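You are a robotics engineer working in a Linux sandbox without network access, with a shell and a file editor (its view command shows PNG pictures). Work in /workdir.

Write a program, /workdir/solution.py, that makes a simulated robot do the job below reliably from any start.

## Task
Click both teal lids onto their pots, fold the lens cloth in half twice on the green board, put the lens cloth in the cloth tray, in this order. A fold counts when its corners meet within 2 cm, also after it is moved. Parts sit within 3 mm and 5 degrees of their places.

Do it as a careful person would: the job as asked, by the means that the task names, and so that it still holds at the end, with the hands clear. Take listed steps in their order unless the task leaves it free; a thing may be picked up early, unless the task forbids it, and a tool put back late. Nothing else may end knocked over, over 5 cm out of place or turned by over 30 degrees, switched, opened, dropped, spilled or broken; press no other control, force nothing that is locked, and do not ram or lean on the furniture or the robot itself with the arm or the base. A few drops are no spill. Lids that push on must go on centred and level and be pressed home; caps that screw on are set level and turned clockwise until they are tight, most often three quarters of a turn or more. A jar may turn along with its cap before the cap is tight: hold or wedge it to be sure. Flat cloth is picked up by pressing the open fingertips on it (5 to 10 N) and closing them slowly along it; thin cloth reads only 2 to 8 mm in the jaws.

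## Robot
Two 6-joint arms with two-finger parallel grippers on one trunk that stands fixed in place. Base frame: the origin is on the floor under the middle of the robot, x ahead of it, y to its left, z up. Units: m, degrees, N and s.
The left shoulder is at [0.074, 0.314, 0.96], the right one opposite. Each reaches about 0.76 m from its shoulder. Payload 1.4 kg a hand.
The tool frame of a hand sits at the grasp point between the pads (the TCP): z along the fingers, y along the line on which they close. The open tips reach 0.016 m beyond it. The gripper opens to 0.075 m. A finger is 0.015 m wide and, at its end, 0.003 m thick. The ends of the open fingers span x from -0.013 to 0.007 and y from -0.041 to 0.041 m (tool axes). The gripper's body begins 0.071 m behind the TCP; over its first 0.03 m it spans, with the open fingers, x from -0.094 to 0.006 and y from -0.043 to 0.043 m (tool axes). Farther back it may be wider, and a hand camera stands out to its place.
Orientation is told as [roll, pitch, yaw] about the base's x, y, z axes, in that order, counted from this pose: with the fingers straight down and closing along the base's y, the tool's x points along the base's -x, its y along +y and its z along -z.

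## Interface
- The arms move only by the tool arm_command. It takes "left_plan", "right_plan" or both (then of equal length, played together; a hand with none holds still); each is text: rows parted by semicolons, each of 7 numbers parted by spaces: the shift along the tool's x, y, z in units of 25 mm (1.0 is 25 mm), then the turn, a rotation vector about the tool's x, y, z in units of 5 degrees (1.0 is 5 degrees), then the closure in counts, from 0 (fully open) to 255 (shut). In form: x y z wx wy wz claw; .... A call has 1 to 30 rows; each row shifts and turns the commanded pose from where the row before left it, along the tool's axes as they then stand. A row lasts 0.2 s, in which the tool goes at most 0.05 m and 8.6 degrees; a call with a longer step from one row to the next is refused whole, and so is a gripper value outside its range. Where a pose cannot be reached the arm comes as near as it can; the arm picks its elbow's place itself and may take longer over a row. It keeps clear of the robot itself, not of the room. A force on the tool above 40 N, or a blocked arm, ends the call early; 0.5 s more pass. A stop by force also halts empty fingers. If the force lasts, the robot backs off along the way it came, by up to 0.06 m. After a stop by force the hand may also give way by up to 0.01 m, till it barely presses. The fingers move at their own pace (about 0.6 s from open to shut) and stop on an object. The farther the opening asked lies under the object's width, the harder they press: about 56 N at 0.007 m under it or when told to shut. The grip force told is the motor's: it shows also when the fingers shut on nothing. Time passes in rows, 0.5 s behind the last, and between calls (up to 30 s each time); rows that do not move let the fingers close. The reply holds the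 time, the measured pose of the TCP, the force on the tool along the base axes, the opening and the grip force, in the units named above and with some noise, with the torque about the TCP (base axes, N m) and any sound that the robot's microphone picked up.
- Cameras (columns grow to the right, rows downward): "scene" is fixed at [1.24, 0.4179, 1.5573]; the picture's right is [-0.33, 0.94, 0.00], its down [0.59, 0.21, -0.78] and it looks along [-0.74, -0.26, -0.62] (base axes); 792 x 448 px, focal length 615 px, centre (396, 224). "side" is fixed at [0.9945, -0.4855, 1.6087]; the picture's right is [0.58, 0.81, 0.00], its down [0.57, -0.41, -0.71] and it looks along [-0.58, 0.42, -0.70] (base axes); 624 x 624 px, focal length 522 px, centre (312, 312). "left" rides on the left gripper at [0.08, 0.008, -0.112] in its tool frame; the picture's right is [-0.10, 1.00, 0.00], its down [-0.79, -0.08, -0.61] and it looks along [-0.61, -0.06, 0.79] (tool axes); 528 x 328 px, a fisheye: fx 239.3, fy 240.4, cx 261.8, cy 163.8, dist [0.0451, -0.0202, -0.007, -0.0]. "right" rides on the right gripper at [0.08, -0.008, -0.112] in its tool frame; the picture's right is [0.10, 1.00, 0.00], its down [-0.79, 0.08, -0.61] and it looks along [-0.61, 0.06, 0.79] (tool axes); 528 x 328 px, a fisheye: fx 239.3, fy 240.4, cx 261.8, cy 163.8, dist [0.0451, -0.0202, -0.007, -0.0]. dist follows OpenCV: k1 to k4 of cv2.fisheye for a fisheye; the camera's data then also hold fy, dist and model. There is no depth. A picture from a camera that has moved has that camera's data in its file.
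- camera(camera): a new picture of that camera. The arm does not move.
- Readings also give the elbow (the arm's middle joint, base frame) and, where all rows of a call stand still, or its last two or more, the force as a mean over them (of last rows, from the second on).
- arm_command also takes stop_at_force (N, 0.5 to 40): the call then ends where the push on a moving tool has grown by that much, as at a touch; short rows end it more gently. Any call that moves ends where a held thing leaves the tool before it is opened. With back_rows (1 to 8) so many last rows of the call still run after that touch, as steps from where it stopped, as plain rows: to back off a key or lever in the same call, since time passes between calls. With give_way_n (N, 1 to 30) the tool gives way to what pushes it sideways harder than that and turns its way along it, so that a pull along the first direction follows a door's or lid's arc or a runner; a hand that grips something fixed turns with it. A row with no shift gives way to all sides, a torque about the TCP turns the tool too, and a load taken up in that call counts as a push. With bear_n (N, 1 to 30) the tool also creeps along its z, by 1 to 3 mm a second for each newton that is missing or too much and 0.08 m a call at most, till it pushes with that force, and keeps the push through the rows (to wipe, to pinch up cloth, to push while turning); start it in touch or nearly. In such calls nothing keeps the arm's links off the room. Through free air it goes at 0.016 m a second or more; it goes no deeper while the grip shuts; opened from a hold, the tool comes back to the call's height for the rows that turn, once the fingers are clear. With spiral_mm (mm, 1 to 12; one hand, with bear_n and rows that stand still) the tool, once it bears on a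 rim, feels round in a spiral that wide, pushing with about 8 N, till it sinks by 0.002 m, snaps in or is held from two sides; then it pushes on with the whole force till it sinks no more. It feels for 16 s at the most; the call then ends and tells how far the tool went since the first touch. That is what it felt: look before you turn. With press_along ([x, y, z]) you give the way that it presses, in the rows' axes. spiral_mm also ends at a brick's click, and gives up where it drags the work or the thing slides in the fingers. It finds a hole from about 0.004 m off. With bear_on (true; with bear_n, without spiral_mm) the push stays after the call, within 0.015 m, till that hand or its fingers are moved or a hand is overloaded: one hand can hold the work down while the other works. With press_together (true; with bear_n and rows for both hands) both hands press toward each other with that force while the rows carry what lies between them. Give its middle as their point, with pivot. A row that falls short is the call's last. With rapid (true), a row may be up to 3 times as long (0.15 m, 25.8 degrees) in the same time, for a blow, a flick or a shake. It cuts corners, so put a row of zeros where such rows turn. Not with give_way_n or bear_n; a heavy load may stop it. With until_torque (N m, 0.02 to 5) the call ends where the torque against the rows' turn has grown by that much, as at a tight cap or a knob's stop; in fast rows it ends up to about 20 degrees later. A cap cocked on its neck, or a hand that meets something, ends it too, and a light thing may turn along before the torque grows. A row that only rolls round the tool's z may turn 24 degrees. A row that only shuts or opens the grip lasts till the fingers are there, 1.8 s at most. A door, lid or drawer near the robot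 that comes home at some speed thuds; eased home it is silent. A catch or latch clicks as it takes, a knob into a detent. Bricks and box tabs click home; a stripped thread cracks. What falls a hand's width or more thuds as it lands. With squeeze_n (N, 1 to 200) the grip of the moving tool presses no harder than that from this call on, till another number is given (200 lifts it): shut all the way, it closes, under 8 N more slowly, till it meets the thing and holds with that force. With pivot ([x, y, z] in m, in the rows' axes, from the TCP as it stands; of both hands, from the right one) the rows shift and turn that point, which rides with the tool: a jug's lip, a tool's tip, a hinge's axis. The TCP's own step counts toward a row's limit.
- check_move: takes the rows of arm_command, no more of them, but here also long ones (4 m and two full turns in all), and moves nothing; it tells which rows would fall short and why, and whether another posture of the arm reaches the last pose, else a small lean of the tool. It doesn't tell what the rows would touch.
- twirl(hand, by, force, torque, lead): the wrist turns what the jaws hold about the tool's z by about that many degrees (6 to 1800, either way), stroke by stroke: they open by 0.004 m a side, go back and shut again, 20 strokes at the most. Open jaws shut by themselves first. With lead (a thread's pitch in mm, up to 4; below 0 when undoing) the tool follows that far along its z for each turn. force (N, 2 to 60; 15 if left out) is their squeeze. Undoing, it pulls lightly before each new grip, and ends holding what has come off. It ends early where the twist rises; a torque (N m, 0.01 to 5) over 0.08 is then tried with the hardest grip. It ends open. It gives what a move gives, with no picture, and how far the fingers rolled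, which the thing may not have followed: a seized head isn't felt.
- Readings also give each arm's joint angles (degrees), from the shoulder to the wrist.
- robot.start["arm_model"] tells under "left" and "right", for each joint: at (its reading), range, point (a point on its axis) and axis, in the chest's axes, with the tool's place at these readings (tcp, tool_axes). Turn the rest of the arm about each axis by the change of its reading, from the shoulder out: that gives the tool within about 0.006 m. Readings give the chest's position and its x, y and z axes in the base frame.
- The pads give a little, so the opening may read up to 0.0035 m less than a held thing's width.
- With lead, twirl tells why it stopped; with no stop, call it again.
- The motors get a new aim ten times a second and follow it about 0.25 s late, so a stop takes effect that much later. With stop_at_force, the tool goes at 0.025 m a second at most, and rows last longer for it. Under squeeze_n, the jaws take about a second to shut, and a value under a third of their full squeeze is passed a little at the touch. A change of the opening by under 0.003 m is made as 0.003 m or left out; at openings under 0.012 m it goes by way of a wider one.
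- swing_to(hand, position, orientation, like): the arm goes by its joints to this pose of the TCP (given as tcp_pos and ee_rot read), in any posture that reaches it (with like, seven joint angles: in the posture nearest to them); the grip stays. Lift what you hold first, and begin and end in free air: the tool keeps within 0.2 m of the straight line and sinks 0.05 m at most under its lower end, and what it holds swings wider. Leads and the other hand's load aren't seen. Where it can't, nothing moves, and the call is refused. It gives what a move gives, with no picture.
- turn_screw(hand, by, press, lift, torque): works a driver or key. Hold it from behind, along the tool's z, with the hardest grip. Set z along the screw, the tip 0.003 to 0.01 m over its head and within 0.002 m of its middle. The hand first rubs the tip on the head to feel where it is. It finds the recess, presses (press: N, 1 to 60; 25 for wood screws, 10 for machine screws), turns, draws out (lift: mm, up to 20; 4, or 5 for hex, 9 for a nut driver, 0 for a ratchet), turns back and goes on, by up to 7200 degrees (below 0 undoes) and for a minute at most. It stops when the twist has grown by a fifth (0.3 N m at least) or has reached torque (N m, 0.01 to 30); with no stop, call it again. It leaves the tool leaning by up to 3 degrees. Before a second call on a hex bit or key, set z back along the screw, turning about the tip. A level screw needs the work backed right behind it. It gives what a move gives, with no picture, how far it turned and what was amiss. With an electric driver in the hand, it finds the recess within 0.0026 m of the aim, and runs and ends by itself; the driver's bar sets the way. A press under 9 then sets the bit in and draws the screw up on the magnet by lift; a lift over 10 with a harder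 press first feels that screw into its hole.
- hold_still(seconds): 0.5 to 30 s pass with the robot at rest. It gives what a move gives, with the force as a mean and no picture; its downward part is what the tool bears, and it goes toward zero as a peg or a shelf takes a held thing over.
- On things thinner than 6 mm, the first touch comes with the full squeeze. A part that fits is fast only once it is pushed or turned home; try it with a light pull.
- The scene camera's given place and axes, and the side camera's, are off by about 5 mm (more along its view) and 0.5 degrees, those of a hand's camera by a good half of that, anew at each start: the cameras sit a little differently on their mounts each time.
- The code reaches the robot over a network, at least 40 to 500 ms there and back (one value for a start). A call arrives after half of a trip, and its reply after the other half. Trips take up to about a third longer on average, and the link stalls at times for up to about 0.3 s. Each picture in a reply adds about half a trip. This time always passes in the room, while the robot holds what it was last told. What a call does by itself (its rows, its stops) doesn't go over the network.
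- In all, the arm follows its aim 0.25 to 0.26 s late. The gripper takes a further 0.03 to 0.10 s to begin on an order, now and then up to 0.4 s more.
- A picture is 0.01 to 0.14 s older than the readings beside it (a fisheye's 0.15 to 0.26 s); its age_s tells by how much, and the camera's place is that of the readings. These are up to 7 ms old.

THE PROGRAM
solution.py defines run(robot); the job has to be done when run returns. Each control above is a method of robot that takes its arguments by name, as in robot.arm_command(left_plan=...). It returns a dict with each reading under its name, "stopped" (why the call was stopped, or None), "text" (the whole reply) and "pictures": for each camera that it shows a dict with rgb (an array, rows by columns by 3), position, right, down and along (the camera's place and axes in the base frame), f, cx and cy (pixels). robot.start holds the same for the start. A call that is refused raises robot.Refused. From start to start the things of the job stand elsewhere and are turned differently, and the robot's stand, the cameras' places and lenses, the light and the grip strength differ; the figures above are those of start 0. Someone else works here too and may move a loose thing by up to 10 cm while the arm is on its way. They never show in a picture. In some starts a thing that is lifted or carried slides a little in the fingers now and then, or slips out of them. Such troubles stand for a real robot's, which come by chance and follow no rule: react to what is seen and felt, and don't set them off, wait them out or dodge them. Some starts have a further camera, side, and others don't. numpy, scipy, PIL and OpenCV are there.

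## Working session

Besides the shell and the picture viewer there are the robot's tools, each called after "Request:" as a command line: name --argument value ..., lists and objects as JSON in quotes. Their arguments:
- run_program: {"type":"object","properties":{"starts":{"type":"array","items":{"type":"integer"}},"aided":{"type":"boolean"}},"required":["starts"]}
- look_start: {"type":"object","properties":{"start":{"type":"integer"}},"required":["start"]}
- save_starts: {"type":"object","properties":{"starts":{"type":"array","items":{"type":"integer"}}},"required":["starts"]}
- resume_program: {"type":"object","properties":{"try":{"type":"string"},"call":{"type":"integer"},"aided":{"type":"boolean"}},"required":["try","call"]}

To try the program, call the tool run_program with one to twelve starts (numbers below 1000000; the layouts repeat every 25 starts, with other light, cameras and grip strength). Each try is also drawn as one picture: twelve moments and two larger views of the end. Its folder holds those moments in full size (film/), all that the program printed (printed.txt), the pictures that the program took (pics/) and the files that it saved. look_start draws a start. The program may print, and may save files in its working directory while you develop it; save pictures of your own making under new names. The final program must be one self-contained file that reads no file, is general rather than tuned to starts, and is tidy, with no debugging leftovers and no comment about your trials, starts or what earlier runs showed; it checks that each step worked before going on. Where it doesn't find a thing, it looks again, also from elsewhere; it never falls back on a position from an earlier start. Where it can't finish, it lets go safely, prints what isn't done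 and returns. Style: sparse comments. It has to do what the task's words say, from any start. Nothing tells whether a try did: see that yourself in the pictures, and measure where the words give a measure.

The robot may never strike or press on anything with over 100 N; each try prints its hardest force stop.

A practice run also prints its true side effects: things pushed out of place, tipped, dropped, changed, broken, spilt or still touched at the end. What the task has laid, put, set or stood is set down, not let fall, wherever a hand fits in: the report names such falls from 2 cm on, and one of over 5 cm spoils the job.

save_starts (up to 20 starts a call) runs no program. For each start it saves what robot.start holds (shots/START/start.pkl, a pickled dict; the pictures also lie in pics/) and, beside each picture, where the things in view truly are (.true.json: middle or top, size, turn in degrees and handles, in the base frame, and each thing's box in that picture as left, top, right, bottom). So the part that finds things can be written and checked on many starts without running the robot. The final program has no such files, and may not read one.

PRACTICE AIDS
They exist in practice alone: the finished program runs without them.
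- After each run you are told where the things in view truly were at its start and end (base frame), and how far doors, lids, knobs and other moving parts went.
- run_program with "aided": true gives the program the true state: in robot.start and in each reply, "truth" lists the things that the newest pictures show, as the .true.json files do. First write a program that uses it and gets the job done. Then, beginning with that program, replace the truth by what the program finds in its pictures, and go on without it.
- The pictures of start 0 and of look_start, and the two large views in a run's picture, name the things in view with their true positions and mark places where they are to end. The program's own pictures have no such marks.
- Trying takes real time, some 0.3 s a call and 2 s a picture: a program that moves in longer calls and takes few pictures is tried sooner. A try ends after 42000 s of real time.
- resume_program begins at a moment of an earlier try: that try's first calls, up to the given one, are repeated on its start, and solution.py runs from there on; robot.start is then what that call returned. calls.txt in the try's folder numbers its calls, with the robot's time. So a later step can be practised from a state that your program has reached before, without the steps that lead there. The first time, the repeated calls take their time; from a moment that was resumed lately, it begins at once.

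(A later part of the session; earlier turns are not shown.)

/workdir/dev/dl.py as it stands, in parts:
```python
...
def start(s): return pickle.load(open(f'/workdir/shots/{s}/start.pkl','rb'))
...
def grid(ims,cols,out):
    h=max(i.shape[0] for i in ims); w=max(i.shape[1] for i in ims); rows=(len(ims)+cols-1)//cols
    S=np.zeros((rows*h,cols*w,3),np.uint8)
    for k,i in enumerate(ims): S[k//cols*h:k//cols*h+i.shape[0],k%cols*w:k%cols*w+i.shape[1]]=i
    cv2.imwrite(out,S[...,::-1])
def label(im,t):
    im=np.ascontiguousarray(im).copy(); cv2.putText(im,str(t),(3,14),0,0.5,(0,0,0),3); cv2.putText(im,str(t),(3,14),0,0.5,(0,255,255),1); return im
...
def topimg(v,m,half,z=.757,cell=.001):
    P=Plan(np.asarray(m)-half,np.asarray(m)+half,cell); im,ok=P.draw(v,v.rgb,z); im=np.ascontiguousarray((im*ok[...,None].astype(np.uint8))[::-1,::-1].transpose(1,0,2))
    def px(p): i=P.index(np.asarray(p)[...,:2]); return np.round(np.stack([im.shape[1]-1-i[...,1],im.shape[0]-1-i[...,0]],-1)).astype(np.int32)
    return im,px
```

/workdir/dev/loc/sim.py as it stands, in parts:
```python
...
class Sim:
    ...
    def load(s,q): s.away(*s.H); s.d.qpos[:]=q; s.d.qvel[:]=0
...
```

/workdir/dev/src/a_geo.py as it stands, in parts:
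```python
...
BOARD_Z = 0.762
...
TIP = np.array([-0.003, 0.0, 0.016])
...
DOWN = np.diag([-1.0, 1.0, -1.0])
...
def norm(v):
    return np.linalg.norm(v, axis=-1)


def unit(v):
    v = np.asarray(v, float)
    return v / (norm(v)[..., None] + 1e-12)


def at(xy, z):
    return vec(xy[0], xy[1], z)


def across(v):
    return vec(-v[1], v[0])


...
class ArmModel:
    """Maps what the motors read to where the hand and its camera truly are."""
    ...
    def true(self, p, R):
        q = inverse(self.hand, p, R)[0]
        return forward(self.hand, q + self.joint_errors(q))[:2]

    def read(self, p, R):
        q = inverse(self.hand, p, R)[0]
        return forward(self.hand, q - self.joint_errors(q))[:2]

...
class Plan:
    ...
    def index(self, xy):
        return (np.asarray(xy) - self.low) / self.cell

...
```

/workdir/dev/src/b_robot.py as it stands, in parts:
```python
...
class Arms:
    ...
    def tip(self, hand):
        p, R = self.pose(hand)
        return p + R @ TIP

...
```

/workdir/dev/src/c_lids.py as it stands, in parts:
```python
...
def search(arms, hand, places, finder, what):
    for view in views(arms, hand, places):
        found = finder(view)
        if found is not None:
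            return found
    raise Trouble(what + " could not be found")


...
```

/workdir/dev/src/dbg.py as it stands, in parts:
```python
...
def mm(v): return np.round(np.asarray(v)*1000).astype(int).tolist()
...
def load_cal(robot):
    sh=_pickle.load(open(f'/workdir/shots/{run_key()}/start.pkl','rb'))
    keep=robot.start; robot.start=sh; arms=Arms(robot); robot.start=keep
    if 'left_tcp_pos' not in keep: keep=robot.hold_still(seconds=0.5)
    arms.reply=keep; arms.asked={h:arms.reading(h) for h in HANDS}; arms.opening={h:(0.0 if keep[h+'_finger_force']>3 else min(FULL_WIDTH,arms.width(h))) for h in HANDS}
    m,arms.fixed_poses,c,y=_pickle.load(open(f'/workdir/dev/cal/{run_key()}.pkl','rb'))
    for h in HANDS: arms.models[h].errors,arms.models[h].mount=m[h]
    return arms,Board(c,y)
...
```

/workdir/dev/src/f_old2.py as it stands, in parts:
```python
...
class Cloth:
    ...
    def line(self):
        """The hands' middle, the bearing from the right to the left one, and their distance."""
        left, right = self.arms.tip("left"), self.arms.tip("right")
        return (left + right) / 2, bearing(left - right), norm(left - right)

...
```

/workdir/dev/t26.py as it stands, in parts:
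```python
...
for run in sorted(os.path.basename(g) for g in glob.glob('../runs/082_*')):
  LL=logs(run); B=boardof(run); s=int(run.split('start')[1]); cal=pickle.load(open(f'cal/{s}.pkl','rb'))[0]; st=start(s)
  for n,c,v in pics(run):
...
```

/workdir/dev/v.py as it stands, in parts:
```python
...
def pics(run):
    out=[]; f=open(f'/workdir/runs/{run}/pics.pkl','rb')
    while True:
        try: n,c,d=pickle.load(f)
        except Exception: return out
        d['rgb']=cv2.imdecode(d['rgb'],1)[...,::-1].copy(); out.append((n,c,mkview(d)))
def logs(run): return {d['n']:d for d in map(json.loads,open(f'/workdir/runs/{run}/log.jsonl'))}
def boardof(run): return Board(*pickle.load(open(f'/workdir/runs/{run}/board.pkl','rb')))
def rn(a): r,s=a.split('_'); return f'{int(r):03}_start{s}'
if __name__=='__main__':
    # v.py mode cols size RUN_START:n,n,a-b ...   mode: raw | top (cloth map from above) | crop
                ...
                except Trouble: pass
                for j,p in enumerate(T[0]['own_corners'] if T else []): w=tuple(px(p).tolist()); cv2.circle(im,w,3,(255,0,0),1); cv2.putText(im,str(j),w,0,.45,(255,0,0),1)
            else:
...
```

Request:
run_program --starts '[0,2,3,4,7,10,12,15,17,20,21,24]' --aided true

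```text
start 0: the program ran to its end; ended at 482 s after 256 calls; force stops 0; side effects: none; picture: runs/085_start0/film.png
truly, at the start (base frame, m): lens pad holder middle [0.554, 0.279, 0.774], turned -89.0 degrees; teal lid middle [0.434, 0.369, 0.756], turned -79.0 degrees; teal lid middle [0.454, 0.281, 0.756], turned -73.0 degrees; lens cloth middle [0.469, -0.308, 0.77], its own corners [[0.567, -0.278, 0.751], [0.519, -0.367, 0.751], [0.489, -0.356, 0.781], [0.36, -0.224, 0.751]], 30% lying open; green board top [0.494, -0.007, 0.762], turned -92.0 degrees; cloth tray top [0.45, 0.581, 0.754], turned -89.0 degrees; green board middle [0.494, -0.007, 0.756], turned -92.0 degrees; cloth tray middle [0.45, 0.581, 0.76], turned -89.0 degrees
truly, at the end (base frame, m): lens pad holder middle [0.551, 0.279, 0.774], turned -89.0 degrees; teal lid middle [0.551, 0.239, 0.797], turned -98.0 degrees; teal lid middle [0.55, 0.319, 0.797], turned -69.0 degrees; lens cloth middle [0.436, -0.164, 0.773], its own corners [[0.439, -0.043, 0.806], [0.436, -0.007, 0.776], [0.5, -0.148, 0.763], [0.463, -0.231, 0.751]], 27% lying open; green board top [0.494, -0.007, 0.762], turned -92.0 degrees; cloth tray top [0.45, 0.581, 0.754], turned -89.0 degrees; antistatic bag middle [0.38, -0.56, 0.761], turned -100.0 degrees; cloth tray middle [0.45, 0.581, 0.76], turned -89.0 degrees; grey instrument box middle [0.215, -0.725, 0.845], turned -86.0 degrees; antistatic bag middle [0.55, -0.535, 0.77], turned -78.0 degrees; stubby power driver middle [0.493, -0.675, 0.772], turned -28.0 degrees; relay middle [0.649, -0.296, 0.765], turned -82.0 degrees; capacitor middle [0.664, -0.379, 0.77], turned -82.0 degrees; terminal block middle [0.657, -0.338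, 0.76], turned -82.0 degrees

start 2: the program crashed; ended at 227 s after 170 calls; force stops 0; side effects: none; picture: runs/085_start2/film.png
truly, at the start (base frame, m): lens pad holder middle [0.572, 0.31, 0.774], turned 7.0 degrees; teal lid middle [0.448, 0.355, 0.756], turned -97.0 degrees; teal lid middle [0.429, 0.282, 0.756], turned -96.0 degrees; lens cloth middle [0.476, -0.309, 0.769], its own corners [[0.568, -0.243, 0.757], [0.55, -0.348, 0.751], [0.53, -0.355, 0.769], [0.346, -0.274, 0.753]], 29% lying open; green board top [0.541, 0.052, 0.762], turned -89.0 degrees; cloth tray top [0.47, 0.565, 0.754], turned -73.0 degrees; cloth tray middle [0.47, 0.565, 0.76], turned -73.0 degrees; green board middle [0.541, 0.052, 0.756], turned -89.0 degrees
truly, at the end (base frame, m): lens pad holder middle [0.571, 0.31, 0.774], turned 7.0 degrees; teal lid middle [0.611, 0.315, 0.797], turned -121.0 degrees; teal lid middle [0.532, 0.305, 0.797], turned -78.0 degrees; lens cloth middle [0.476, -0.309, 0.769], its own corners [[0.568, -0.243, 0.757], [0.55, -0.348, 0.751], [0.53, -0.355, 0.769], [0.346, -0.274, 0.753]], 29% lying open; green board top [0.541, 0.052, 0.762], turned -89.0 degrees; cloth tray top [0.47, 0.565, 0.754], turned -73.0 degrees; antistatic bag middle [0.38, -0.56, 0.761], turned -100.0 degrees; cloth tray middle [0.47, 0.565, 0.76], turned -73.0 degrees; grey instrument box middle [0.215, -0.725, 0.845], turned -86.0 degrees; antistatic bag middle [0.55, -0.535, 0.77], turned -78.0 degrees; stubby power driver middle [0.493, -0.675, 0.772], turned -28.0 degrees; capacitor middle [0.664, -0.379, 0.77], turned -82.0 degrees; relay middle [0.649, -0.296, 0.765], turned -82.0 degrees
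Traceback (most recent call last):
  File "solution.py", line 1602, in run
    arms,board=begin(robot); cl=Cloth(arms,board); ld=Lids(arms,board); ld.run(); cl.pots=ld.pressed; arms.robot.say("lids",arms.robot.lids()); LIMIT=arms.robot.t+330; cl.run()
                                                                                                                                                                        ~~~~~~^^
  File "solution.py", line 1300, in run
    raise Trouble("the cloth would not fold neatly")
<run_path>.Trouble: the cloth would not fold neatly

start 3: the program ran to its end; ended at 596 s after 304 calls; force stops 0; side effects: none; picture: runs/085_start3/film.png
truly, at the start (base frame, m): lens pad holder middle [0.497, 0.203, 0.774], turned -100.0 degrees; teal lid middle [0.386, 0.254, 0.756], turned -82.0 degrees; teal lid middle [0.368, 0.176, 0.756], turned -77.0 degrees; lens cloth middle [0.407, -0.404, 0.773], its own corners [[0.504, -0.349, 0.755], [0.487, -0.452, 0.751], [0.443, -0.432, 0.76], [0.308, -0.344, 0.751]], 25% lying open; green board top [0.461, -0.084, 0.762], turned -91.0 degrees; cloth tray top [0.391, 0.478, 0.754], turned -93.0 degrees; cloth tray middle [0.391, 0.478, 0.76], turned -93.0 degrees; green board middle [0.461, -0.084, 0.756], turned -91.0 degrees; memory chip middle [0.604, 0.594, 0.757], turned -90.0 degrees; microchip middle [0.604, 0.646, 0.757], turned -90.0 degrees
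truly, at the end (base frame, m): lens pad holder middle [0.498, 0.203, 0.774], turned -100.0 degrees; teal lid middle [0.504, 0.243, 0.797], turned -83.0 degrees; teal lid middle [0.491, 0.164, 0.797], turned -58.0 degrees; lens cloth middle [0.347, -0.111, 0.766], its own corners [[0.267, 0.059, 0.762], [0.294, -0.229, 0.773], [0.515, -0.227, 0.764], [0.416, -0.047, 0.771]], 50% lying open; green board top [0.461, -0.084, 0.762], turned -91.0 degrees; cloth tray top [0.391, 0.478, 0.754], turned -93.0 degrees; cloth tray middle [0.391, 0.478, 0.76], turned -93.0 degrees; antistatic bag middle [0.33, -0.66, 0.761], turned -100.0 degrees; antistatic bag middle [0.5, -0.635, 0.77], turned -78.0 degrees; relay middle [0.599, -0.396, 0.765], turned -82.0 degrees; capacitor middle [0.614, -0.479, 0.77], turned -82.0 degrees; open parts tray middle [0.625, -0.435, 0.767], turned -82.0 degrees; relay middle [0.635, -0.391, 0.765], turned -82.0 degrees; green board middle [0.461, -0.084, 0.756], turned -91.0 degrees; terminal block middle [0.639, -0.433, 0.76], turned -82.0 degrees

start 4: the program ran to its end; ended at 530 s after 301 calls; force stops 0; side effects: none; picture: runs/085_start4/film.png
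truly, at the start (base frame, m): lens pad holder middle [0.509, 0.213, 0.774], turned 112.0 degrees; teal lid middle [0.382, 0.276, 0.756], turned -100.0 degrees; teal lid middle [0.393, 0.153, 0.756], turned -74.0 degrees; lens cloth middle [0.418, -0.41, 0.772], its own corners [[0.516, -0.393, 0.751], [0.463, -0.47, 0.752], [0.437, -0.455, 0.792], [0.312, -0.302, 0.751]], 30% lying open; green board top [0.468, -0.102, 0.762], turned -84.0 degrees; cloth tray top [0.385, 0.45, 0.754], turned -92.0 degrees; cloth tray middle [0.385, 0.45, 0.76], turned -92.0 degrees; green board middle [0.468, -0.102, 0.756], turned -84.0 degrees; memory chip middle [0.604, 0.594, 0.757], turned -90.0 degrees; microchip middle [0.604, 0.646, 0.757], turned -90.0 degrees
truly, at the end (base frame, m): lens pad holder middle [0.508, 0.213, 0.774], turned 112.0 degrees; teal lid middle [0.494, 0.251, 0.797], turned -105.0 degrees; teal lid middle [0.523, 0.176, 0.797], turned -66.0 degrees; lens cloth middle [0.419, -0.168, 0.771], its own corners [[0.44, -0.099, 0.764], [0.435, 0.021, 0.763], [0.416, -0.208, 0.763], [0.433, -0.287, 0.76]], 36% lying open; green board top [0.468, -0.102, 0.762], turned -84.0 degrees; cloth tray top [0.385, 0.45, 0.754], turned -92.0 degrees; cloth tray middle [0.385, 0.45, 0.76], turned -92.0 degrees; antistatic bag middle [0.33, -0.66, 0.761], turned -100.0 degrees; relay middle [0.599, -0.396, 0.765], turned -82.0 degrees; antistatic bag middle [0.5, -0.635, 0.77], turned -78.0 degrees; terminal block middle [0.607, -0.438, 0.76], turned -82.0 degrees; capacitor middle [0.614, -0.479, 0.77], turned -82.0 degrees; open parts tray middle [0.625, -0.435, 0.767], turned -82.0 degrees; relay middle [0.635, -0.391, 0.765], turned -82.0 degrees; green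 board middle [0.468, -0.102, 0.756], turned -84.0 degrees; terminal block middle [0.639, -0.433, 0.76], turned -82.0 degrees

start 7: the program ran to its end; ended at 496 s after 282 calls; force stops 0; side effects: none; picture: runs/085_start7/film.png
truly, at the start (base frame, m): lens pad holder middle [0.591, 0.16, 0.774], turned -89.0 degrees; teal lid middle [0.484, 0.226, 0.756], turned -87.0 degrees; teal lid middle [0.505, 0.114, 0.756], turned -105.0 degrees; lens cloth middle [0.495, -0.408, 0.77], its own corners [[0.592, -0.36, 0.753], [0.571, -0.466, 0.751], [0.52, -0.526, 0.751], [0.403, -0.349, 0.751]], 31% lying open; green board top [0.566, -0.145, 0.762], turned -93.0 degrees; cloth tray top [0.532, 0.411, 0.754], turned -98.0 degrees; green board middle [0.566, -0.145, 0.756], turned -93.0 degrees; cloth tray middle [0.532, 0.411, 0.76], turned -98.0 degrees
truly, at the end (base frame, m): lens pad holder middle [0.586, 0.162, 0.774], turned -90.0 degrees; teal lid middle [0.586, 0.202, 0.797], turned -88.0 degrees; teal lid middle [0.585, 0.122, 0.797], turned -101.0 degrees; lens cloth middle [0.454, -0.118, 0.763], its own corners [[0.559, 0.034, 0.763], [0.35, 0.004, 0.783], [0.401, -0.26, 0.774], [0.618, -0.25, 0.763]], 72% lying open; green board top [0.566, -0.145, 0.762], turned -93.0 degrees; cloth tray top [0.532, 0.411, 0.754], turned -98.0 degrees; cloth tray middle [0.532, 0.411, 0.76], turned -98.0 degrees; antistatic bag middle [0.43, -0.71, 0.761], turned -100.0 degrees

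start 10: the program ran to its end; ended at 530 s after 321 calls; force stops 0; side effects: none; picture: runs/085_start10/film.png
truly, at the start (base frame, m): lens pad holder middle [0.533, 0.321, 0.774], turned -93.0 degrees; teal lid middle [0.433, 0.363, 0.756], turned -96.0 degrees; teal lid middle [0.431, 0.28, 0.756], turned -88.0 degrees; lens cloth middle [0.483, -0.276, 0.771], its own corners [[0.595, -0.248, 0.755], [0.543, -0.323, 0.751], [0.503, -0.309, 0.784], [0.399, -0.207, 0.751]], 24% lying open; green board top [0.5, 0.039, 0.762], turned -93.0 degrees; cloth tray top [0.473, 0.544, 0.754], turned -93.0 degrees; green board middle [0.5, 0.039, 0.756], turned -93.0 degrees; cloth tray middle [0.473, 0.544, 0.76], turned -93.0 degrees
truly, at the end (base frame, m): lens pad holder middle [0.532, 0.321, 0.774], turned -92.0 degrees; teal lid middle [0.53, 0.281, 0.797], turned -107.0 degrees; teal lid middle [0.534, 0.361, 0.797], turned -64.0 degrees; lens cloth middle [0.443, -0.108, 0.776], its own corners [[0.484, -0.069, 0.792], [0.499, -0.098, 0.767], [0.456, -0.023, 0.765], [0.397, 0.021, 0.764]], 27% lying open; green board top [0.5, 0.039, 0.762], turned -93.0 degrees; cloth tray top [0.473, 0.544, 0.754], turned -93.0 degrees; antistatic bag middle [0.38, -0.56, 0.761], turned -100.0 degrees; cloth tray middle [0.473, 0.544, 0.76], turned -93.0 degrees; grey instrument box middle [0.215, -0.725, 0.845], turned -86.0 degrees; antistatic bag middle [0.55, -0.535, 0.77], turned -78.0 degrees; stubby power driver middle [0.493, -0.675, 0.772], turned -28.0 degrees; relay middle [0.649, -0.296, 0.765], turned -82.0 degrees; capacitor middle [0.664, -0.379, 0.77], turned -82.0 degrees; terminal block middle [0.657, -0.338, 0.76],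 turned -82.0 degrees

start 12: the program ran to its end; ended at 510 s after 270 calls; force stops 0; side effects: none; picture: runs/085_start12/film.png
truly, at the start (base frame, m): lens pad holder middle [0.552, 0.231, 0.774], turned -78.0 degrees; teal lid middle [0.455, 0.271, 0.756], turned -86.0 degrees; teal lid middle [0.425, 0.176, 0.756], turned -93.0 degrees; lens cloth middle [0.48, -0.369, 0.771], its own corners [[0.58, -0.324, 0.772], [0.554, -0.421, 0.751], [0.51, -0.39, 0.765], [0.357, -0.313, 0.753]], 27% lying open; green board top [0.511, -0.067, 0.762], turned -97.0 degrees; cloth tray top [0.45, 0.444, 0.754], turned -92.0 degrees; cloth tray middle [0.45, 0.444, 0.76], turned -92.0 degrees; green board middle [0.511, -0.067, 0.756], turned -97.0 degrees
truly, at the end (base frame, m): lens pad holder middle [0.551, 0.232, 0.774], turned -79.0 degrees; teal lid middle [0.544, 0.271, 0.797], turned -85.0 degrees; teal lid middle [0.559, 0.192, 0.797], turned -70.0 degrees; lens cloth middle [0.424, -0.048, 0.762], its own corners [[0.539, -0.019, 0.766], [0.297, 0.102, 0.763], [0.271, -0.162, 0.717], [0.561, -0.209, 0.763]], 76% lying open; green board top [0.511, -0.067, 0.762], turned -97.0 degrees; cloth tray top [0.45, 0.444, 0.754], turned -92.0 degrees; cloth tray middle [0.45, 0.444, 0.76], turned -92.0 degrees; antistatic bag middle [0.38, -0.66, 0.761], turned -100.0 degrees; antistatic bag middle [0.55, -0.635, 0.77], turned -78.0 degrees; relay middle [0.649, -0.396, 0.765], turned -82.0 degrees

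start 15: the program ran to its end; ended at 535 s after 298 calls; force stops 0; side effects: none; picture: runs/085_start15/film.png
truly, at the start (base frame, m): lens pad holder middle [0.625, 0.175, 0.774], turned -124.0 degrees; teal lid middle [0.493, 0.21, 0.756], turned -78.0 degrees; teal lid middle [0.496, 0.124, 0.756], turned -116.0 degrees; lens cloth middle [0.484, -0.417, 0.768], its own corners [[0.585, -0.372, 0.754], [0.545, -0.48, 0.751], [0.49, -0.46, 0.78], [0.359, -0.347, 0.751]], 31% lying open; green board top [0.561, -0.125, 0.762], turned -90.0 degrees; cloth tray top [0.52, 0.414, 0.754], turned -92.0 degrees; cloth tray middle [0.52, 0.414, 0.76], turned -92.0 degrees; green board middle [0.561, -0.125, 0.756], turned -90.0 degrees
truly, at the end (base frame, m): lens pad holder middle [0.623, 0.176, 0.774], turned -124.0 degrees; teal lid middle [0.646, 0.209, 0.797], turned -77.0 degrees; teal lid middle [0.601, 0.142, 0.797], turned -110.0 degrees; lens cloth middle [0.471, -0.13, 0.769], its own corners [[0.401, -0.277, 0.763], [0.417, -0.044, 0.778], [0.562, -0.051, 0.771], [0.634, -0.238, 0.763]], 52% lying open; green board top [0.561, -0.125, 0.762], turned -90.0 degrees; cloth tray top [0.52, 0.414, 0.754], turned -92.0 degrees; cloth tray middle [0.52, 0.414, 0.76], turned -92.0 degrees; antistatic bag middle [0.43, -0.71, 0.761], turned -100.0 degrees

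start 17: the program ran to its end; ended at 679 s after 320 calls; force stops 0; side effects: none; picture: runs/085_start17/film.png
truly, at the start (base frame, m): lens pad holder middle [0.617, 0.142, 0.774], turned 6.0 degrees; teal lid middle [0.499, 0.18, 0.756], turned -89.0 degrees; teal lid middle [0.469, 0.089, 0.756], turned -84.0 degrees; lens cloth middle [0.556, -0.477, 0.769], its own corners [[0.655, -0.427, 0.755], [0.643, -0.528, 0.751], [0.567, -0.592, 0.78], [0.479, -0.406, 0.751]], 30% lying open; green board top [0.567, -0.198, 0.762], turned -96.0 degrees; cloth tray top [0.539, 0.358, 0.754], turned -86.0 degrees; cloth tray middle [0.539, 0.358, 0.76], turned -86.0 degrees; green board middle [0.567, -0.198, 0.756], turned -96.0 degrees
truly, at the end (base frame, m): lens pad holder middle [0.616, 0.143, 0.774], turned 6.0 degrees; teal lid middle [0.656, 0.147, 0.797], turned -89.0 degrees; teal lid middle [0.576, 0.138, 0.797], turned -73.0 degrees; lens cloth middle [0.462, -0.216, 0.766], its own corners [[0.363, -0.068, 0.774], [0.38, -0.353, 0.769], [0.598, -0.338, 0.763], [0.576, -0.097, 0.769]], 64% lying open; green board top [0.567, -0.198, 0.762], turned -96.0 degrees; cloth tray top [0.539, 0.358, 0.754], turned -86.0 degrees; cloth tray middle [0.539, 0.358, 0.76], turned -86.0 degrees; green board middle [0.567, -0.198, 0.756], turned -96.0 degrees

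start 20: the program ran to its end; ended at 421 s after 249 calls; force stops 0; side effects: none; picture: runs/085_start20/film.png
truly, at the start (base frame, m): lens pad holder middle [0.555, 0.238, 0.774], turned -90.0 degrees; teal lid middle [0.425, 0.248, 0.756], turned -89.0 degrees; teal lid middle [0.451, 0.178, 0.756], turned -94.0 degrees; lens cloth middle [0.459, -0.35, 0.768], its own corners [[0.558, -0.321, 0.76], [0.531, -0.405, 0.751], [0.473, -0.389, 0.785], [0.388, -0.283, 0.751]], 27% lying open; green board top [0.52, -0.065, 0.762], turned -95.0 degrees; cloth tray top [0.465, 0.473, 0.754], turned -84.0 degrees; cloth tray middle [0.465, 0.473, 0.76], turned -84.0 degrees; green board middle [0.52, -0.065, 0.756], turned -95.0 degrees
truly, at the end (base frame, m): lens pad holder middle [0.553, 0.239, 0.774], turned -90.0 degrees; teal lid middle [0.553, 0.279, 0.797], turned -81.0 degrees; teal lid middle [0.553, 0.199, 0.797], turned -89.0 degrees; lens cloth middle [0.408, -0.086, 0.766], its own corners [[0.542, -0.239, 0.766], [0.332, -0.172, 0.76], [0.371, 0.05, 0.763], [0.502, 0.046, 0.763]], 63% lying open; green board top [0.52, -0.065, 0.762], turned -95.0 degrees; cloth tray top [0.465, 0.473, 0.754], turned -84.0 degrees; cloth tray middle [0.465, 0.473, 0.76], turned -84.0 degrees; antistatic bag middle [0.38, -0.66, 0.761], turned -100.0 degrees; antistatic bag middle [0.55, -0.635, 0.77], turned -78.0 degrees; relay middle [0.649, -0.396, 0.765], turned -82.0 degrees

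start 21: the program crashed; ended at 585 s after 471 calls; force stops 1, the hardest at 40 N; side effects: none; picture: runs/085_start21/film.png
truly, at the start (base frame, m): lens pad holder middle [0.592, 0.104, 0.774], turned -84.0 degrees; teal lid middle [0.48, 0.151, 0.756], turned -83.0 degrees; teal lid middle [0.494, 0.071, 0.756], turned -98.0 degrees; lens cloth middle [0.509, -0.508, 0.771], its own corners [[0.616, -0.493, 0.759], [0.571, -0.564, 0.751], [0.506, -0.561, 0.781], [0.426, -0.425, 0.751]], 29% lying open; green board top [0.546, -0.179, 0.762], turned -93.0 degrees; cloth tray top [0.546, 0.337, 0.754], turned -92.0 degrees; cloth tray middle [0.546, 0.337, 0.76], turned -92.0 degrees; green board middle [0.546, -0.179, 0.756], turned -93.0 degrees
truly, at the end (base frame, m): lens pad holder middle [0.55, 0.118, 0.774], turned -59.0 degrees; teal lid middle [0.467, 0.157, 0.76], turned -89.0 degrees; teal lid middle [0.57, 0.083, 0.797], turned -71.0 degrees; lens cloth middle [0.509, -0.508, 0.771], its own corners [[0.616, -0.493, 0.759], [0.571, -0.564, 0.751], [0.506, -0.561, 0.781], [0.426, -0.425, 0.751]], 29% lying open; green board top [0.546, -0.179, 0.762], turned -93.0 degrees; cloth tray top [0.546, 0.337, 0.754], turned -92.0 degrees; cloth tray middle [0.546, 0.337, 0.76], turned -92.0 degrees; green board middle [0.546, -0.179, 0.756], turned -93.0 degrees; memory chip middle [0.704, 0.494, 0.757], turned -90.0 degrees
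Traceback (most recent call last):
  File "solution.py", line 1602, in run
    arms,board=begin(robot); cl=Cloth(arms,board); ld=Lids(arms,board); ld.run(); cl.pots=ld.pressed; arms.robot.say("lids",arms.robot.lids()); LIMIT=arms.robot.t+330; cl.run()
                                                                        ~~~~~~^^
  File "solution.py", line 767, in run
    raise Trouble("a lid would not go onto its pot")
<run_path>.Trouble: a lid would not go onto its pot

start 24: the program crashed; ended at 124 s after 84 calls; force stops 0; side effects: optics cloth is still touched; picture: runs/085_start24/film.png
truly, at the start (base frame, m): lens pad holder middle [0.57, 0.094, 0.774], turned 37.0 degrees; teal lid middle [0.449, 0.153, 0.756], turned -80.0 degrees; teal lid middle [0.442, 0.064, 0.756], turned -69.0 degrees; lens cloth middle [0.465, -0.514, 0.769], its own corners [[0.581, -0.49, 0.755], [0.527, -0.573, 0.752], [0.473, -0.557, 0.779], [0.388, -0.417, 0.751]], 30% lying open; green board top [0.526, -0.183, 0.762], turned -90.0 degrees; cloth tray top [0.461, 0.348, 0.754], turned -83.0 degrees; cloth tray middle [0.461, 0.348, 0.76], turned -83.0 degrees; green board middle [0.526, -0.183, 0.756], turned -90.0 degrees; memory chip middle [0.654, 0.494, 0.757], turned -90.0 degrees; microchip middle [0.654, 0.546, 0.757], turned -90.0 degrees
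truly, at the end (base frame, m): lens pad holder middle [0.568, 0.095, 0.774], turned 37.0 degrees; teal lid middle [0.537, 0.07, 0.797], turned -85.0 degrees; teal lid middle [0.6, 0.119, 0.797], turned -57.0 degrees; lens cloth middle [0.47, -0.34, 0.774], its own corners [[0.517, -0.319, 0.763], [0.405, -0.152, 0.763], [0.521, -0.258, 0.781], [0.491, -0.457, 0.752]], 39% lying open; green board top [0.526, -0.183, 0.762], turned -90.0 degrees; cloth tray top [0.461, 0.348, 0.754], turned -83.0 degrees; relay middle [0.649, -0.496, 0.765], turned -82.0 degrees; terminal block middle [0.657, -0.538, 0.76], turned -82.0 degrees; open parts tray middle [0.675, -0.535, 0.767], turned -82.0 degrees; capacitor middle [0.664, -0.579, 0.77], turned -82.0 degrees; relay middle [0.685, -0.491, 0.765], turned -82.0 degrees; terminal block middle [0.689, -0.533, 0.76], turned -82.0 degrees; capacitor middle [0.697, -0.575, 0.77], turned -82.0 degrees; antistatic bag middle [0.55, -0.735, 0.77], turned -78.0 degrees; antistatic bag middle [0.38, -0.76, 0.761], turned -100.0 degrees; green board middle [0.526, -0.183, 0.756], turned -90.0 degrees
Traceback (most recent call last):
  File "solution.py", line 1602, in run
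    arms,board=begin(robot); cl=Cloth(arms,board); ld=Lids(arms,board); ld.run(); cl.pots=ld.pressed; arms.robot.say("lids",arms.robot.lids()); LIMIT=arms.robot.t+330; cl.run()
                                                                                                                                                                        ~~~~~~^^
  File "solution.py", line 1290, in run
    self.spread()
    ~~~~~~~~~~~^^
  File "solution.py", line 1372, in spread
    tip = self.trail(0.43, "right")
  File "solution.py", line 1332, in trail
    tip = self.see().farthest(way)
          ~~~~~~~~^^
  File "solution.py", line 1125, in see
    self.shape = Shape(maps)
                 ~~~~~^^^^^^
  File "solution.py", line 996, in __init__
    raise Trouble("the cloth could not be found")
<run_path>.Trouble: the cloth could not be found
```

```bash
cd /workdir/dev; python3 st.py - 85
```

```text
   0 lids@72 pTpTp^pFFFF X[136]did not spread flat| mpTpT X[189]hangs bunched| pTpTpT X[250]hangs bunched| t t473
   2 lids@68 X[56]is out of reach| X[66]is out of reach| X[76]is out of reach| X[86]is out of reach| X[96]is out of reach| X[106]is out of reach| X[116]is out of reach| X[126]is out of reach| X[136]is out of reach| X[146]is out of reach| X[156]is out of reach| X[166]is out of reach| t t219
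   3 lids@105 pTpTpTmmpTp^pFFFF X[211]did not spread flat| pTpTp^pFFFF X[300]did not spread flat| t t590
   4 lids@66 pTmmm X[113]would not be pinched u| pTpTT X[162]is not where it was| pTmmpTpTTmmpT X[295]is not where it was| t t517
   7 lids@70 pTmmm X[114]would not be pinched u| mpTpTmpTmmpTp^pFFFF X[278]did not spread flat| t t492
  10 lids@85 mpTpTp^mpFFFFmmpp H40[201] X[255]only one layer was cau| pTpTpT X[315]hangs bunched| t t522
  12 lids@75 pTmmpTpTp^pFFFF X[179]did not spread flat| pTpTp^pFFFF X[266]did not spread flat| t t505
  15 lids@104 pTmmm X[126]would not be pinched u| mpTpT X[180]is not where it was| mpTmpTp^pFFFF X[294]did not spread flat| t t530
  17 lids@83 pTmmpTpTTT X[141]is not where it was| pTpT X[188]is not where it was| pTpTpTpTTp^pFFFF X[316]did not spread flat| t t672
  20 lids@82 pTpTp^mpFFFF X[160]did not spread flat| pTpTp^pFFFF X[245]did not spread flat| t t416
  21  t t441
  24 lids@86 p t t108
```

```bash
cd /workdir/dev; python3 st.py 'triangle|hung|flat area' 85 | grep -E "^85_(0|3|7|10|12|20) " | sed -e 's/ open.*//' -e 's/runs//g' | awk '{k=$4} k=="hung"{print $1,$2,$4,$6,$7,$8,$9,$10,$11; next} {print}' | cut -c1-175 | head -60
```

```text
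85_0 [103] hung 345 338 [ 1. -0. 0.]
85_0 [108] t175 triangle tip[38, 51] a93 [216, 104] c0:1 dist235 [[38, 50], [-206, -65], [-75, -21], [-150, 184]]
85_0 [121] hung 244 238 [1. 0. 1.] [[182,
85_0 [123] t207 flat area 0.58 across 228 tip[-20, 133] a94 [98, 232] c2:36 tip[64, -79] a92 [92, 270] c1:2 [[-164, -114], [61, -79], [-11, 99], [-162, 134]]
85_0 [125] hung 272 250 [-0. -2. -1.] [[177,
85_0 [127] t218 flat area 0.68 across 290 tip[-17, 180] a73 [82, 34] c2:19 tip[79, -94] a90 [260, 274] c1:3 [[-159, -121], [76, -94], [-6, 165], [-153, 134]]
85_0 [129] hung 281 251 [ 2. -2. 2.]
85_0 [131] t228 flat area 0.66 across 281 tip[-9, 180] a75 [92, 20] c2:20 tip[77, -88] a90 [256, 276] c1:3 [[-159, -119], [74, -88], [-1, 161], [-153, 138]]
85_0 [135] t234 flat area 0.71 across 279 tip[-12, 177] a89 [94, 30] c2:19 tip[77, -87] a91 [258, 304] c1:3 [[-175, -153], [74, -88], [-1, 161], [-169, 116]]
85_3 [179] hung 317 314 [-0. 1. 0.] [[217,
85_3 [184] t346 triangle tip[42, 47] a85 [234, 224] c2:1 dist233 [[-10, -49], [-94, -168], [41, 47], [-161, 182]]
85_3 [196] hung 243 230 [ 0. -1. 0.]
85_3 [198] t374 flat area 0.48 across 203 tip[-11, 102] a107 [52, 114] c0:90 tip[58, -90] a102 [136, 48] c1:4 [[-37, 16], [54, -88], [-162, -111], [-162, 126]]
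85_3 [200] hung 253 231 [ 0. -1. 1.]
85_3 [202] t385 flat area 0.53 across 203 tip[26, 102] a121 [208, 108] c0:99 tip[63, -98] a93 [168, 296] c1:7 [[-20, 14], [59, -92], [-159, -114], [-161, 127]]
85_3 [204] hung 257 231 [ 0. -2. 0.]
85_3 [206] t396 flat area 0.53 across 200 tip[18, 107] a119 [178, 160] c0:82 tip[65, -87] a103 [178, 40] c1:4 [[-48, 57], [60, -87], [-157, -116], [-161, 127]]
85_3 [210] t404 flat area 0.6 across 201 tip[18, 106] a125 [210, 156] c0:82 tip[64, -90] a97 [180, 292] c1:6 [[-48, 57], [59, -87], [-230, -108], [-185, 147]]
85_3 [268] hung 316 317 [ 0. -0. 0.]
85_3 [273] t533 triangle tip[28, 11] a107 [236, 38] c1:6 dist241 [[-167, 170], [28, 5], [-120, -180], [-16, -52]]
85_3 [285] hung 261 252 [ 1. -0. 1.]
85_3 [287] t561 flat area 0.44 across 112 tip[26, -39] a97 [36, 32] c2:109 tip[41, -149] a113 [58, 200] c2:12 [[-171, 137], [-157, -141], [52, -144], [-48, 52]]
85_3 [289] hung 284 259 [ 0. -2. -0.]
85_3 [291] t572 flat area 0.45 across 220 tip[-74, 43] a133 [30, 26] c3:20 tip[43, -144] a115 [36, 202] c2:13 [[-163, 137], [-153, -148], [55, -138], [-55, 38]]
85_3 [293] hung 285 260 [-0. -2. 0.] [[176,
85_3 [295] t583 flat area 0.45 across 91 tip[45, -56] a145 [64, 68] c2:87 tip[45, -148] a114 [34, 202] c2:13 [[-165, 138], [-153, -149], [57, -142], [-44, 34]]
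85_3 [299] t590 flat area 0.51 across 95 tip[42, -53] a141 [66, 70] c2:91 tip[45, -147] a112 [66, 252] c2:12 [[-196, 140], [-165, -147], [56, -142], [-45, 36]]
85_7 [245] hung 327 321 [-3. 0. -0.] [[197,
85_7 [250] t438 triangle tip[37, 35] a84 [130, 74] c2:3 dist237 [[5, -32], [-174, 189], [34, 34], [-114, -140]]
85_7 [263] hung 247 243 [-0. 1. 1.] [[156,
85_7 [265] t464 flat area 0.67 across 310 tip[-18, 189] a99 [190, 34] c0:4 tip[59, -111] a104 [272, 242] c3:1 [[-15, 192], [-170, 147], [-166, -119], [60, -112]]
85_7 [267] hung 274 250 [-0. -0. 1.] [[130,
85_7 [269] t474 flat area 0.66 across 310 tip[-21, 193] a102 [186, 42] c0:5 tip[55, -108] a109 [296, 42] c3:2 [[-17, 194], [-160, 139], [-166, -126], [56, -107]]
85_7 [271] hung 285 259 [ 0. -2. 0.]
85_7 [273] t484 flat area 0.63 across 298 tip[-27, 180] a114 [44, 30] c0:15 tip[61, -106] a106 [260, 44] c3:1 [[-12, 177], [-162, 139], [-158, -130], [62, -106]]
85_7 [277] t492 flat area 0.73 across 296 tip[-35, 179] a131 [146, 26] c0:20 tip[56, -102] a105 [272, 48] c3:1 [[-16, 178], [-223, 138], [-159, -123], [57, -102]]
85_10 [126] hung 308 304 [1. 1. 0.] [[194,
85_10 [131] t207 triangle tip[68, 82] a97 [220, 196] c0:5 dist243 [[66, 78], [-53, -139], [-17, -27], [-183, 166]]
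85_10 [155] hung 251 244 [ 1. -1. 1.]
85_10 [157] t252 flat area 0.7 across 327 tip[49, 184] a76 [34, 212] c2:9 tip[63, -143] a93 [328, 198] c1:2 [[-159, -115], [61, -141], [53, 176], [-180, 134]]
85_10 [159] hung 268 245 [ 1. -1. 0.]
85_10 [161] t262 flat area 0.72 across 329 tip[55, 196] a95 [104, 150] c2:10 tip[74, -132] a92 [316, 210] c1:2 [[-158, -114], [73, -131], [57, 186], [-174, 136]]
85_10 [163] hung 272 246 [-1. -2. -1.] [[176,
85_10 [165] t272 flat area 0.69 across 305 tip[67, 173] a88 [208, 310] c2:5 tip[75, -132] a94 [314, 210] c1:3 [[-157, -114], [73, -131], [64, 170], [-168, 136]]
85_10 [169] t278 flat area 0.78 across 310 tip[66, 178] a81 [248, 316] c2:8 tip[75, -132] a94 [316, 266] c1:3 [[-164, -134], [73, -131], [64, 171], [-144, 142]]
85_10 [196] hung 239 235 [-2. 1. -0.] [[92,
85_12 [146] hung 338 337 [-2. 1. -1.] [[193,
85_12 [151] t266 triangle tip[33, 62] a98 [180, 114] c2:1 dist217 [[8, -69], [-141, 190], [34, 63], [-93, -157]]
85_12 [164] hung 225 224 [1. 0. 1.] [[178,
85_12 [166] t300 flat area 0.72 across 293 tip[107, 96] a91 [234, 302] c0:2 tip[30, -187] a126 [300, 52] c3:32 [[106, 95], [-167, 136], [-166, -123], [11, -162]]
85_12 [168] hung 263 249 [-0. 1. 0.] [[188,
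85_12 [170] t310 flat area 0.73 across 325 tip[98, 123] a92 [230, 300] c0:1 tip[7, -190] a132 [36, 42] c3:46 [[97, 122], [-167, 137], [-157, -131], [32, -151]]
85_12 [172] hung 282 255 [-1. -2. -0.] [[161,
85_12 [174] t321 flat area 0.75 across 304 tip[103, 115] a88 [212, 308] c0:2 tip[42, -183] a137 [60, 44] c3:26 [[102, 114], [-161, 134], [-156, -141], [35, -158]]
85_12 [178] t328 flat area 0.85 across 304 tip[103, 115] a89 [208, 312] c0:2 tip[41, -182] a142 [312, 44] c3:24 [[102, 114], [-157, 132], [-222, -122], [33, -159]]
85_12 [234] hung 332 330 [-0. 1. 0.] [[187,
85_12 [239] t450 triangle tip[45, 49] a91 [184, 130] c2:0 dist236 [[3, -80], [-143, 178], [46, 49], [-102, -187]]
85_12 [251] hung 243 238 [-2. 0. -0.] [[118,
85_12 [253] t478 flat area 0.54 across 231 tip[32, 104] a121 [148, 194] c0:55 tip[67, -124] a107 [182, 46] c3:3 [[-21, 91], [-150, 129], [-165, -116], [64, -125]]
85_12 [255] hung 270 246 [ 2. -1. 1.]
```

```bash
cd /workdir/dev; W=.7 python3 v.py crop 5 310 85_0:103,108,121,123,125 85_3:179,184,196,198,204 85_12:146,151,164,166,172 85_7:245,250,263,265,271 85_10:126,131,155,157,163
```

```text
(no output)
```

View /workdir/dev/s1.png

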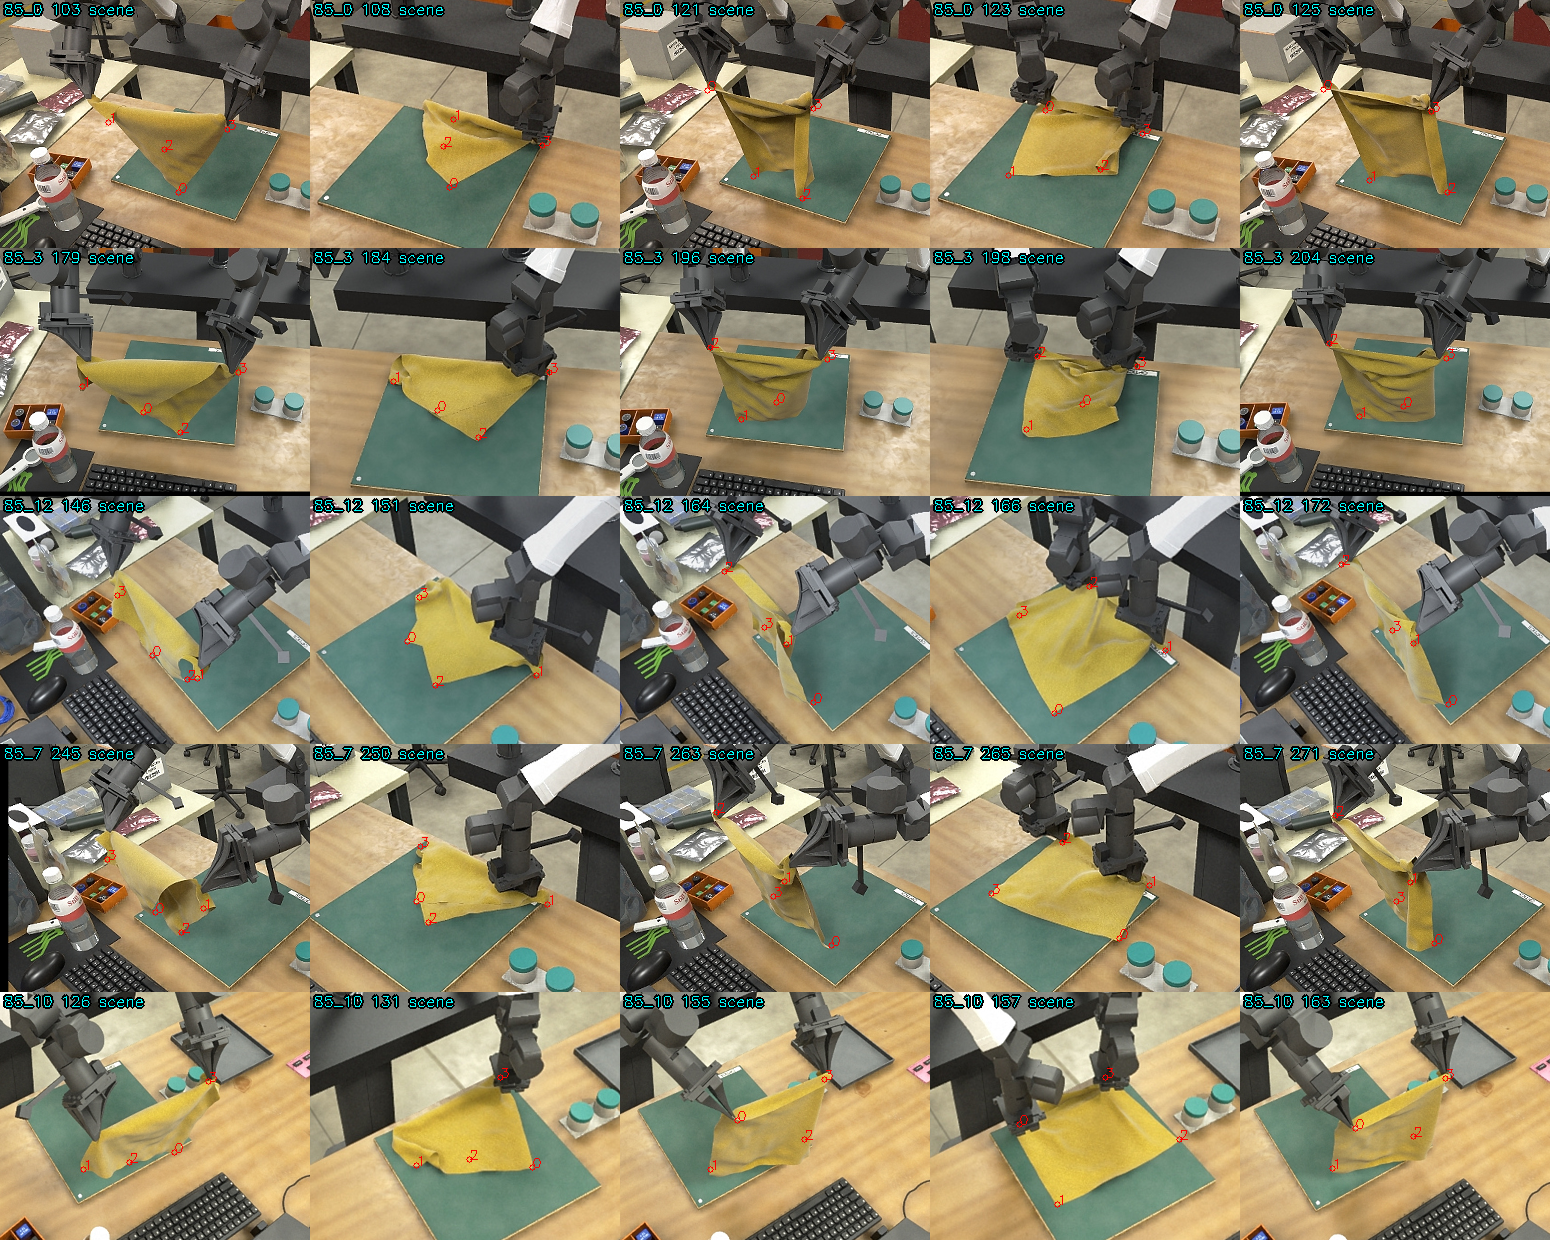

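```bash
cd /workdir/dev; cat > t32.py <<'E'
exec(open('v.py').read().split("if __name__")[0])
import re
def tool(run,L,n,h,M={}):
    s=int(run.split('start')[1].split('_')[0])
    if (s,h) not in M: m=ArmModel(h,start(s)); m.errors,m.mount=pickle.load(open(f'cal/{s}.pkl','rb'))[0][h]; M[s,h]=m
    d=next(L[k] for k in range(n,0,-1) if h+'_tcp_pos' in L[k]); R=Rotation.from_euler('xyz',d[h+'_ee_rot'],degrees=True).as_matrix()@DOWN
    p,R=M[s,h].true(np.array(d[h+'_tcp_pos']),R); return p+R@TIP,R
def corners(run,L,n):
    B=boardof(run); T={t['name']:t for t in L[n]['truth']}; P=np.array(T['lens cloth']['own_corners']); return P+at(B.centre-T['green board']['centre'][:2],0)
if __name__=='__main__':
  ims=[]
  for a in sys.argv[1:]:
    for run in sorted(os.path.basename(g) for g in glob.glob(f'../runs/{int(a):03}_*')):
        N=open(f'../runs/{run}/notes.txt').read().splitlines(); L=logs(run); P=None
        for i,l in enumerate(N):
            if ' triangle ' not in l: continue
            fl=next((x for x in N[i:i+8] if ' flat area' in x),None)
            if not fl: continue
            pl=[x for x in N[:i] if 'pinch l' in x][-1]; pr=[x for x in N[i:N.index(fl)] if 'pinch r' in x][-1]; out=run[1:]
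            P=P or pics(run)
            for h,x in(('left',pl),('right',pr)):
                n=int(x[1:x.index(']')]); tip,R=tool(run,L,n,h); k,c,v=[q for q in P if q[0]<=n and q[1]==h][-1]; C=corners(run,L,k); j=norm(C[:,:2]-tip[:2]).argmin(); d=(C[j]-tip)[:2]; y=unit(R[:2,1])
                out+=f" {h[0]}: along {abs(mm(d@across(y)))} across {abs(mm(d@y))} z{mm(C[j,2]-BOARD_Z)} shift{re.search(r'shift (.*?])',x)[1]} w{x.split()[-1]}"
                im,px=topimg(v,tip[:2],.09,z=.764,cell=.18/190)
                for sg in (1,-1): cv2.line(im,tuple(px(tip+sg*.02*R[:,1]+.007*R[:,0]).tolist()),tuple(px(tip+sg*.02*R[:,1]-.007*R[:,0]).tolist()),(255,0,255),2)
                cv2.circle(im,tuple(px(C[j]).tolist()),3,(255,0,0),1); ims.append(label(im,f"{run[1:].replace('start','')} {n}{h[0]} {fl.split()[4]}"))
            print(out,'|',fl.split()[4],fl.split()[6],re.findall(r'c\d:(\d+)',fl))
  grid(ims,8,'s1.png')
E
python3 t32.py 82 85
```

```text
82_start10 l: along 46 across 30 z1 shift[15, -4] w0.0018 r: along 15 across 28 z1 shift[-2, 1] w0.0066 | 0.58 214 ['102', '3']
82_start12 l: along 17 across 34 z10 shift[-2, -1] w0.002 r: along 11 across 27 z6 shift[2, 6] w0.002 | 0.71 259 ['57', '6']
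82_start15 l: along 35 across 25 z8 shift[-1, -7] w0.0019 r: along 16 across 28 z3 shift[-5, 2] w0.0018 | 0.85 304 ['5', '15']
82_start17 l: along 25 across 25 z1 shift[-1, -1] w0.002 r: along 16 across 29 z1 shift[-3, 6] w0.002 | 0.86 313 ['2', '1']
82_start4 l: along 35 across 22 z3 shift[3, -8] w0.0017 r: along 31 across 6 z1 shift[-6, 2] w0.0017 | 0.83 285 ['28', '3']
85_start0 l: along 17 across 20 z12 shift[-5, 4] w0.002 r: along 13 across 28 z4 shift[-1, 2] w0.002 | 0.58 228 ['36', '2']
85_start10 l: along 0 across 3 z5 shift[23, -17] w0.0021 r: along 16 across 25 z1 shift[1, 2] w0.0018 | 0.7 327 ['9', '2']
85_start12 l: along 19 across 24 z1 shift[1, 1] w0.0066 r: along 12 across 29 z1 shift[0, 6] w0.002 | 0.72 293 ['2', '32']
85_start12 l: along 30 across 10 z2 shift[-2, -1] w0.0016 r: along 13 across 31 z1 shift[-1, 5] w0.002 | 0.54 231 ['55', '3']
85_start15 l: along 24 across 24 z3 shift[-3, -3] w0.0023 r: along 15 across 29 z1 shift[-4, 2] w0.0019 | 0.47 227 ['25', '4']
85_start17 l: along 27 across 19 z1 shift[4, -6] w0.0022 r: along 18 across 36 z11 shift[13, 0] w0.0018 | 0.55 268 ['18', '5']
85_start20 l: along 7 across 17 z5 shift[16, -4] w0.002 r: along 8 across 27 z9 shift[-8, 3] w0.0018 | 0.49 183 ['104', '3']
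85_start20 l: along 34 across 17 z28 shift[4, -16] w0.0022 r: along 9 across 18 z1 shift[15, -4] w0.0018 | 0.6 322 ['20', '7']
85_start3 l: along 16 across 18 z16 shift[6, 3] w0.0021 r: along 19 across 26 z4 shift[0, 3] w0.0018 | 0.48 203 ['90', '4']
85_start3 l: along 2 across 23 z1 shift[9, -4] w0.0016 r: along 17 across 23 z11 shift[6, -1] w0.002 | 0.44 112 ['109', '12']
85_start7 l: along 26 across 24 z1 shift[7, 7] w0.0017 r: along 16 across 25 z1 shift[0, 1] w0.002 | 0.67 310 ['4', '1']
```

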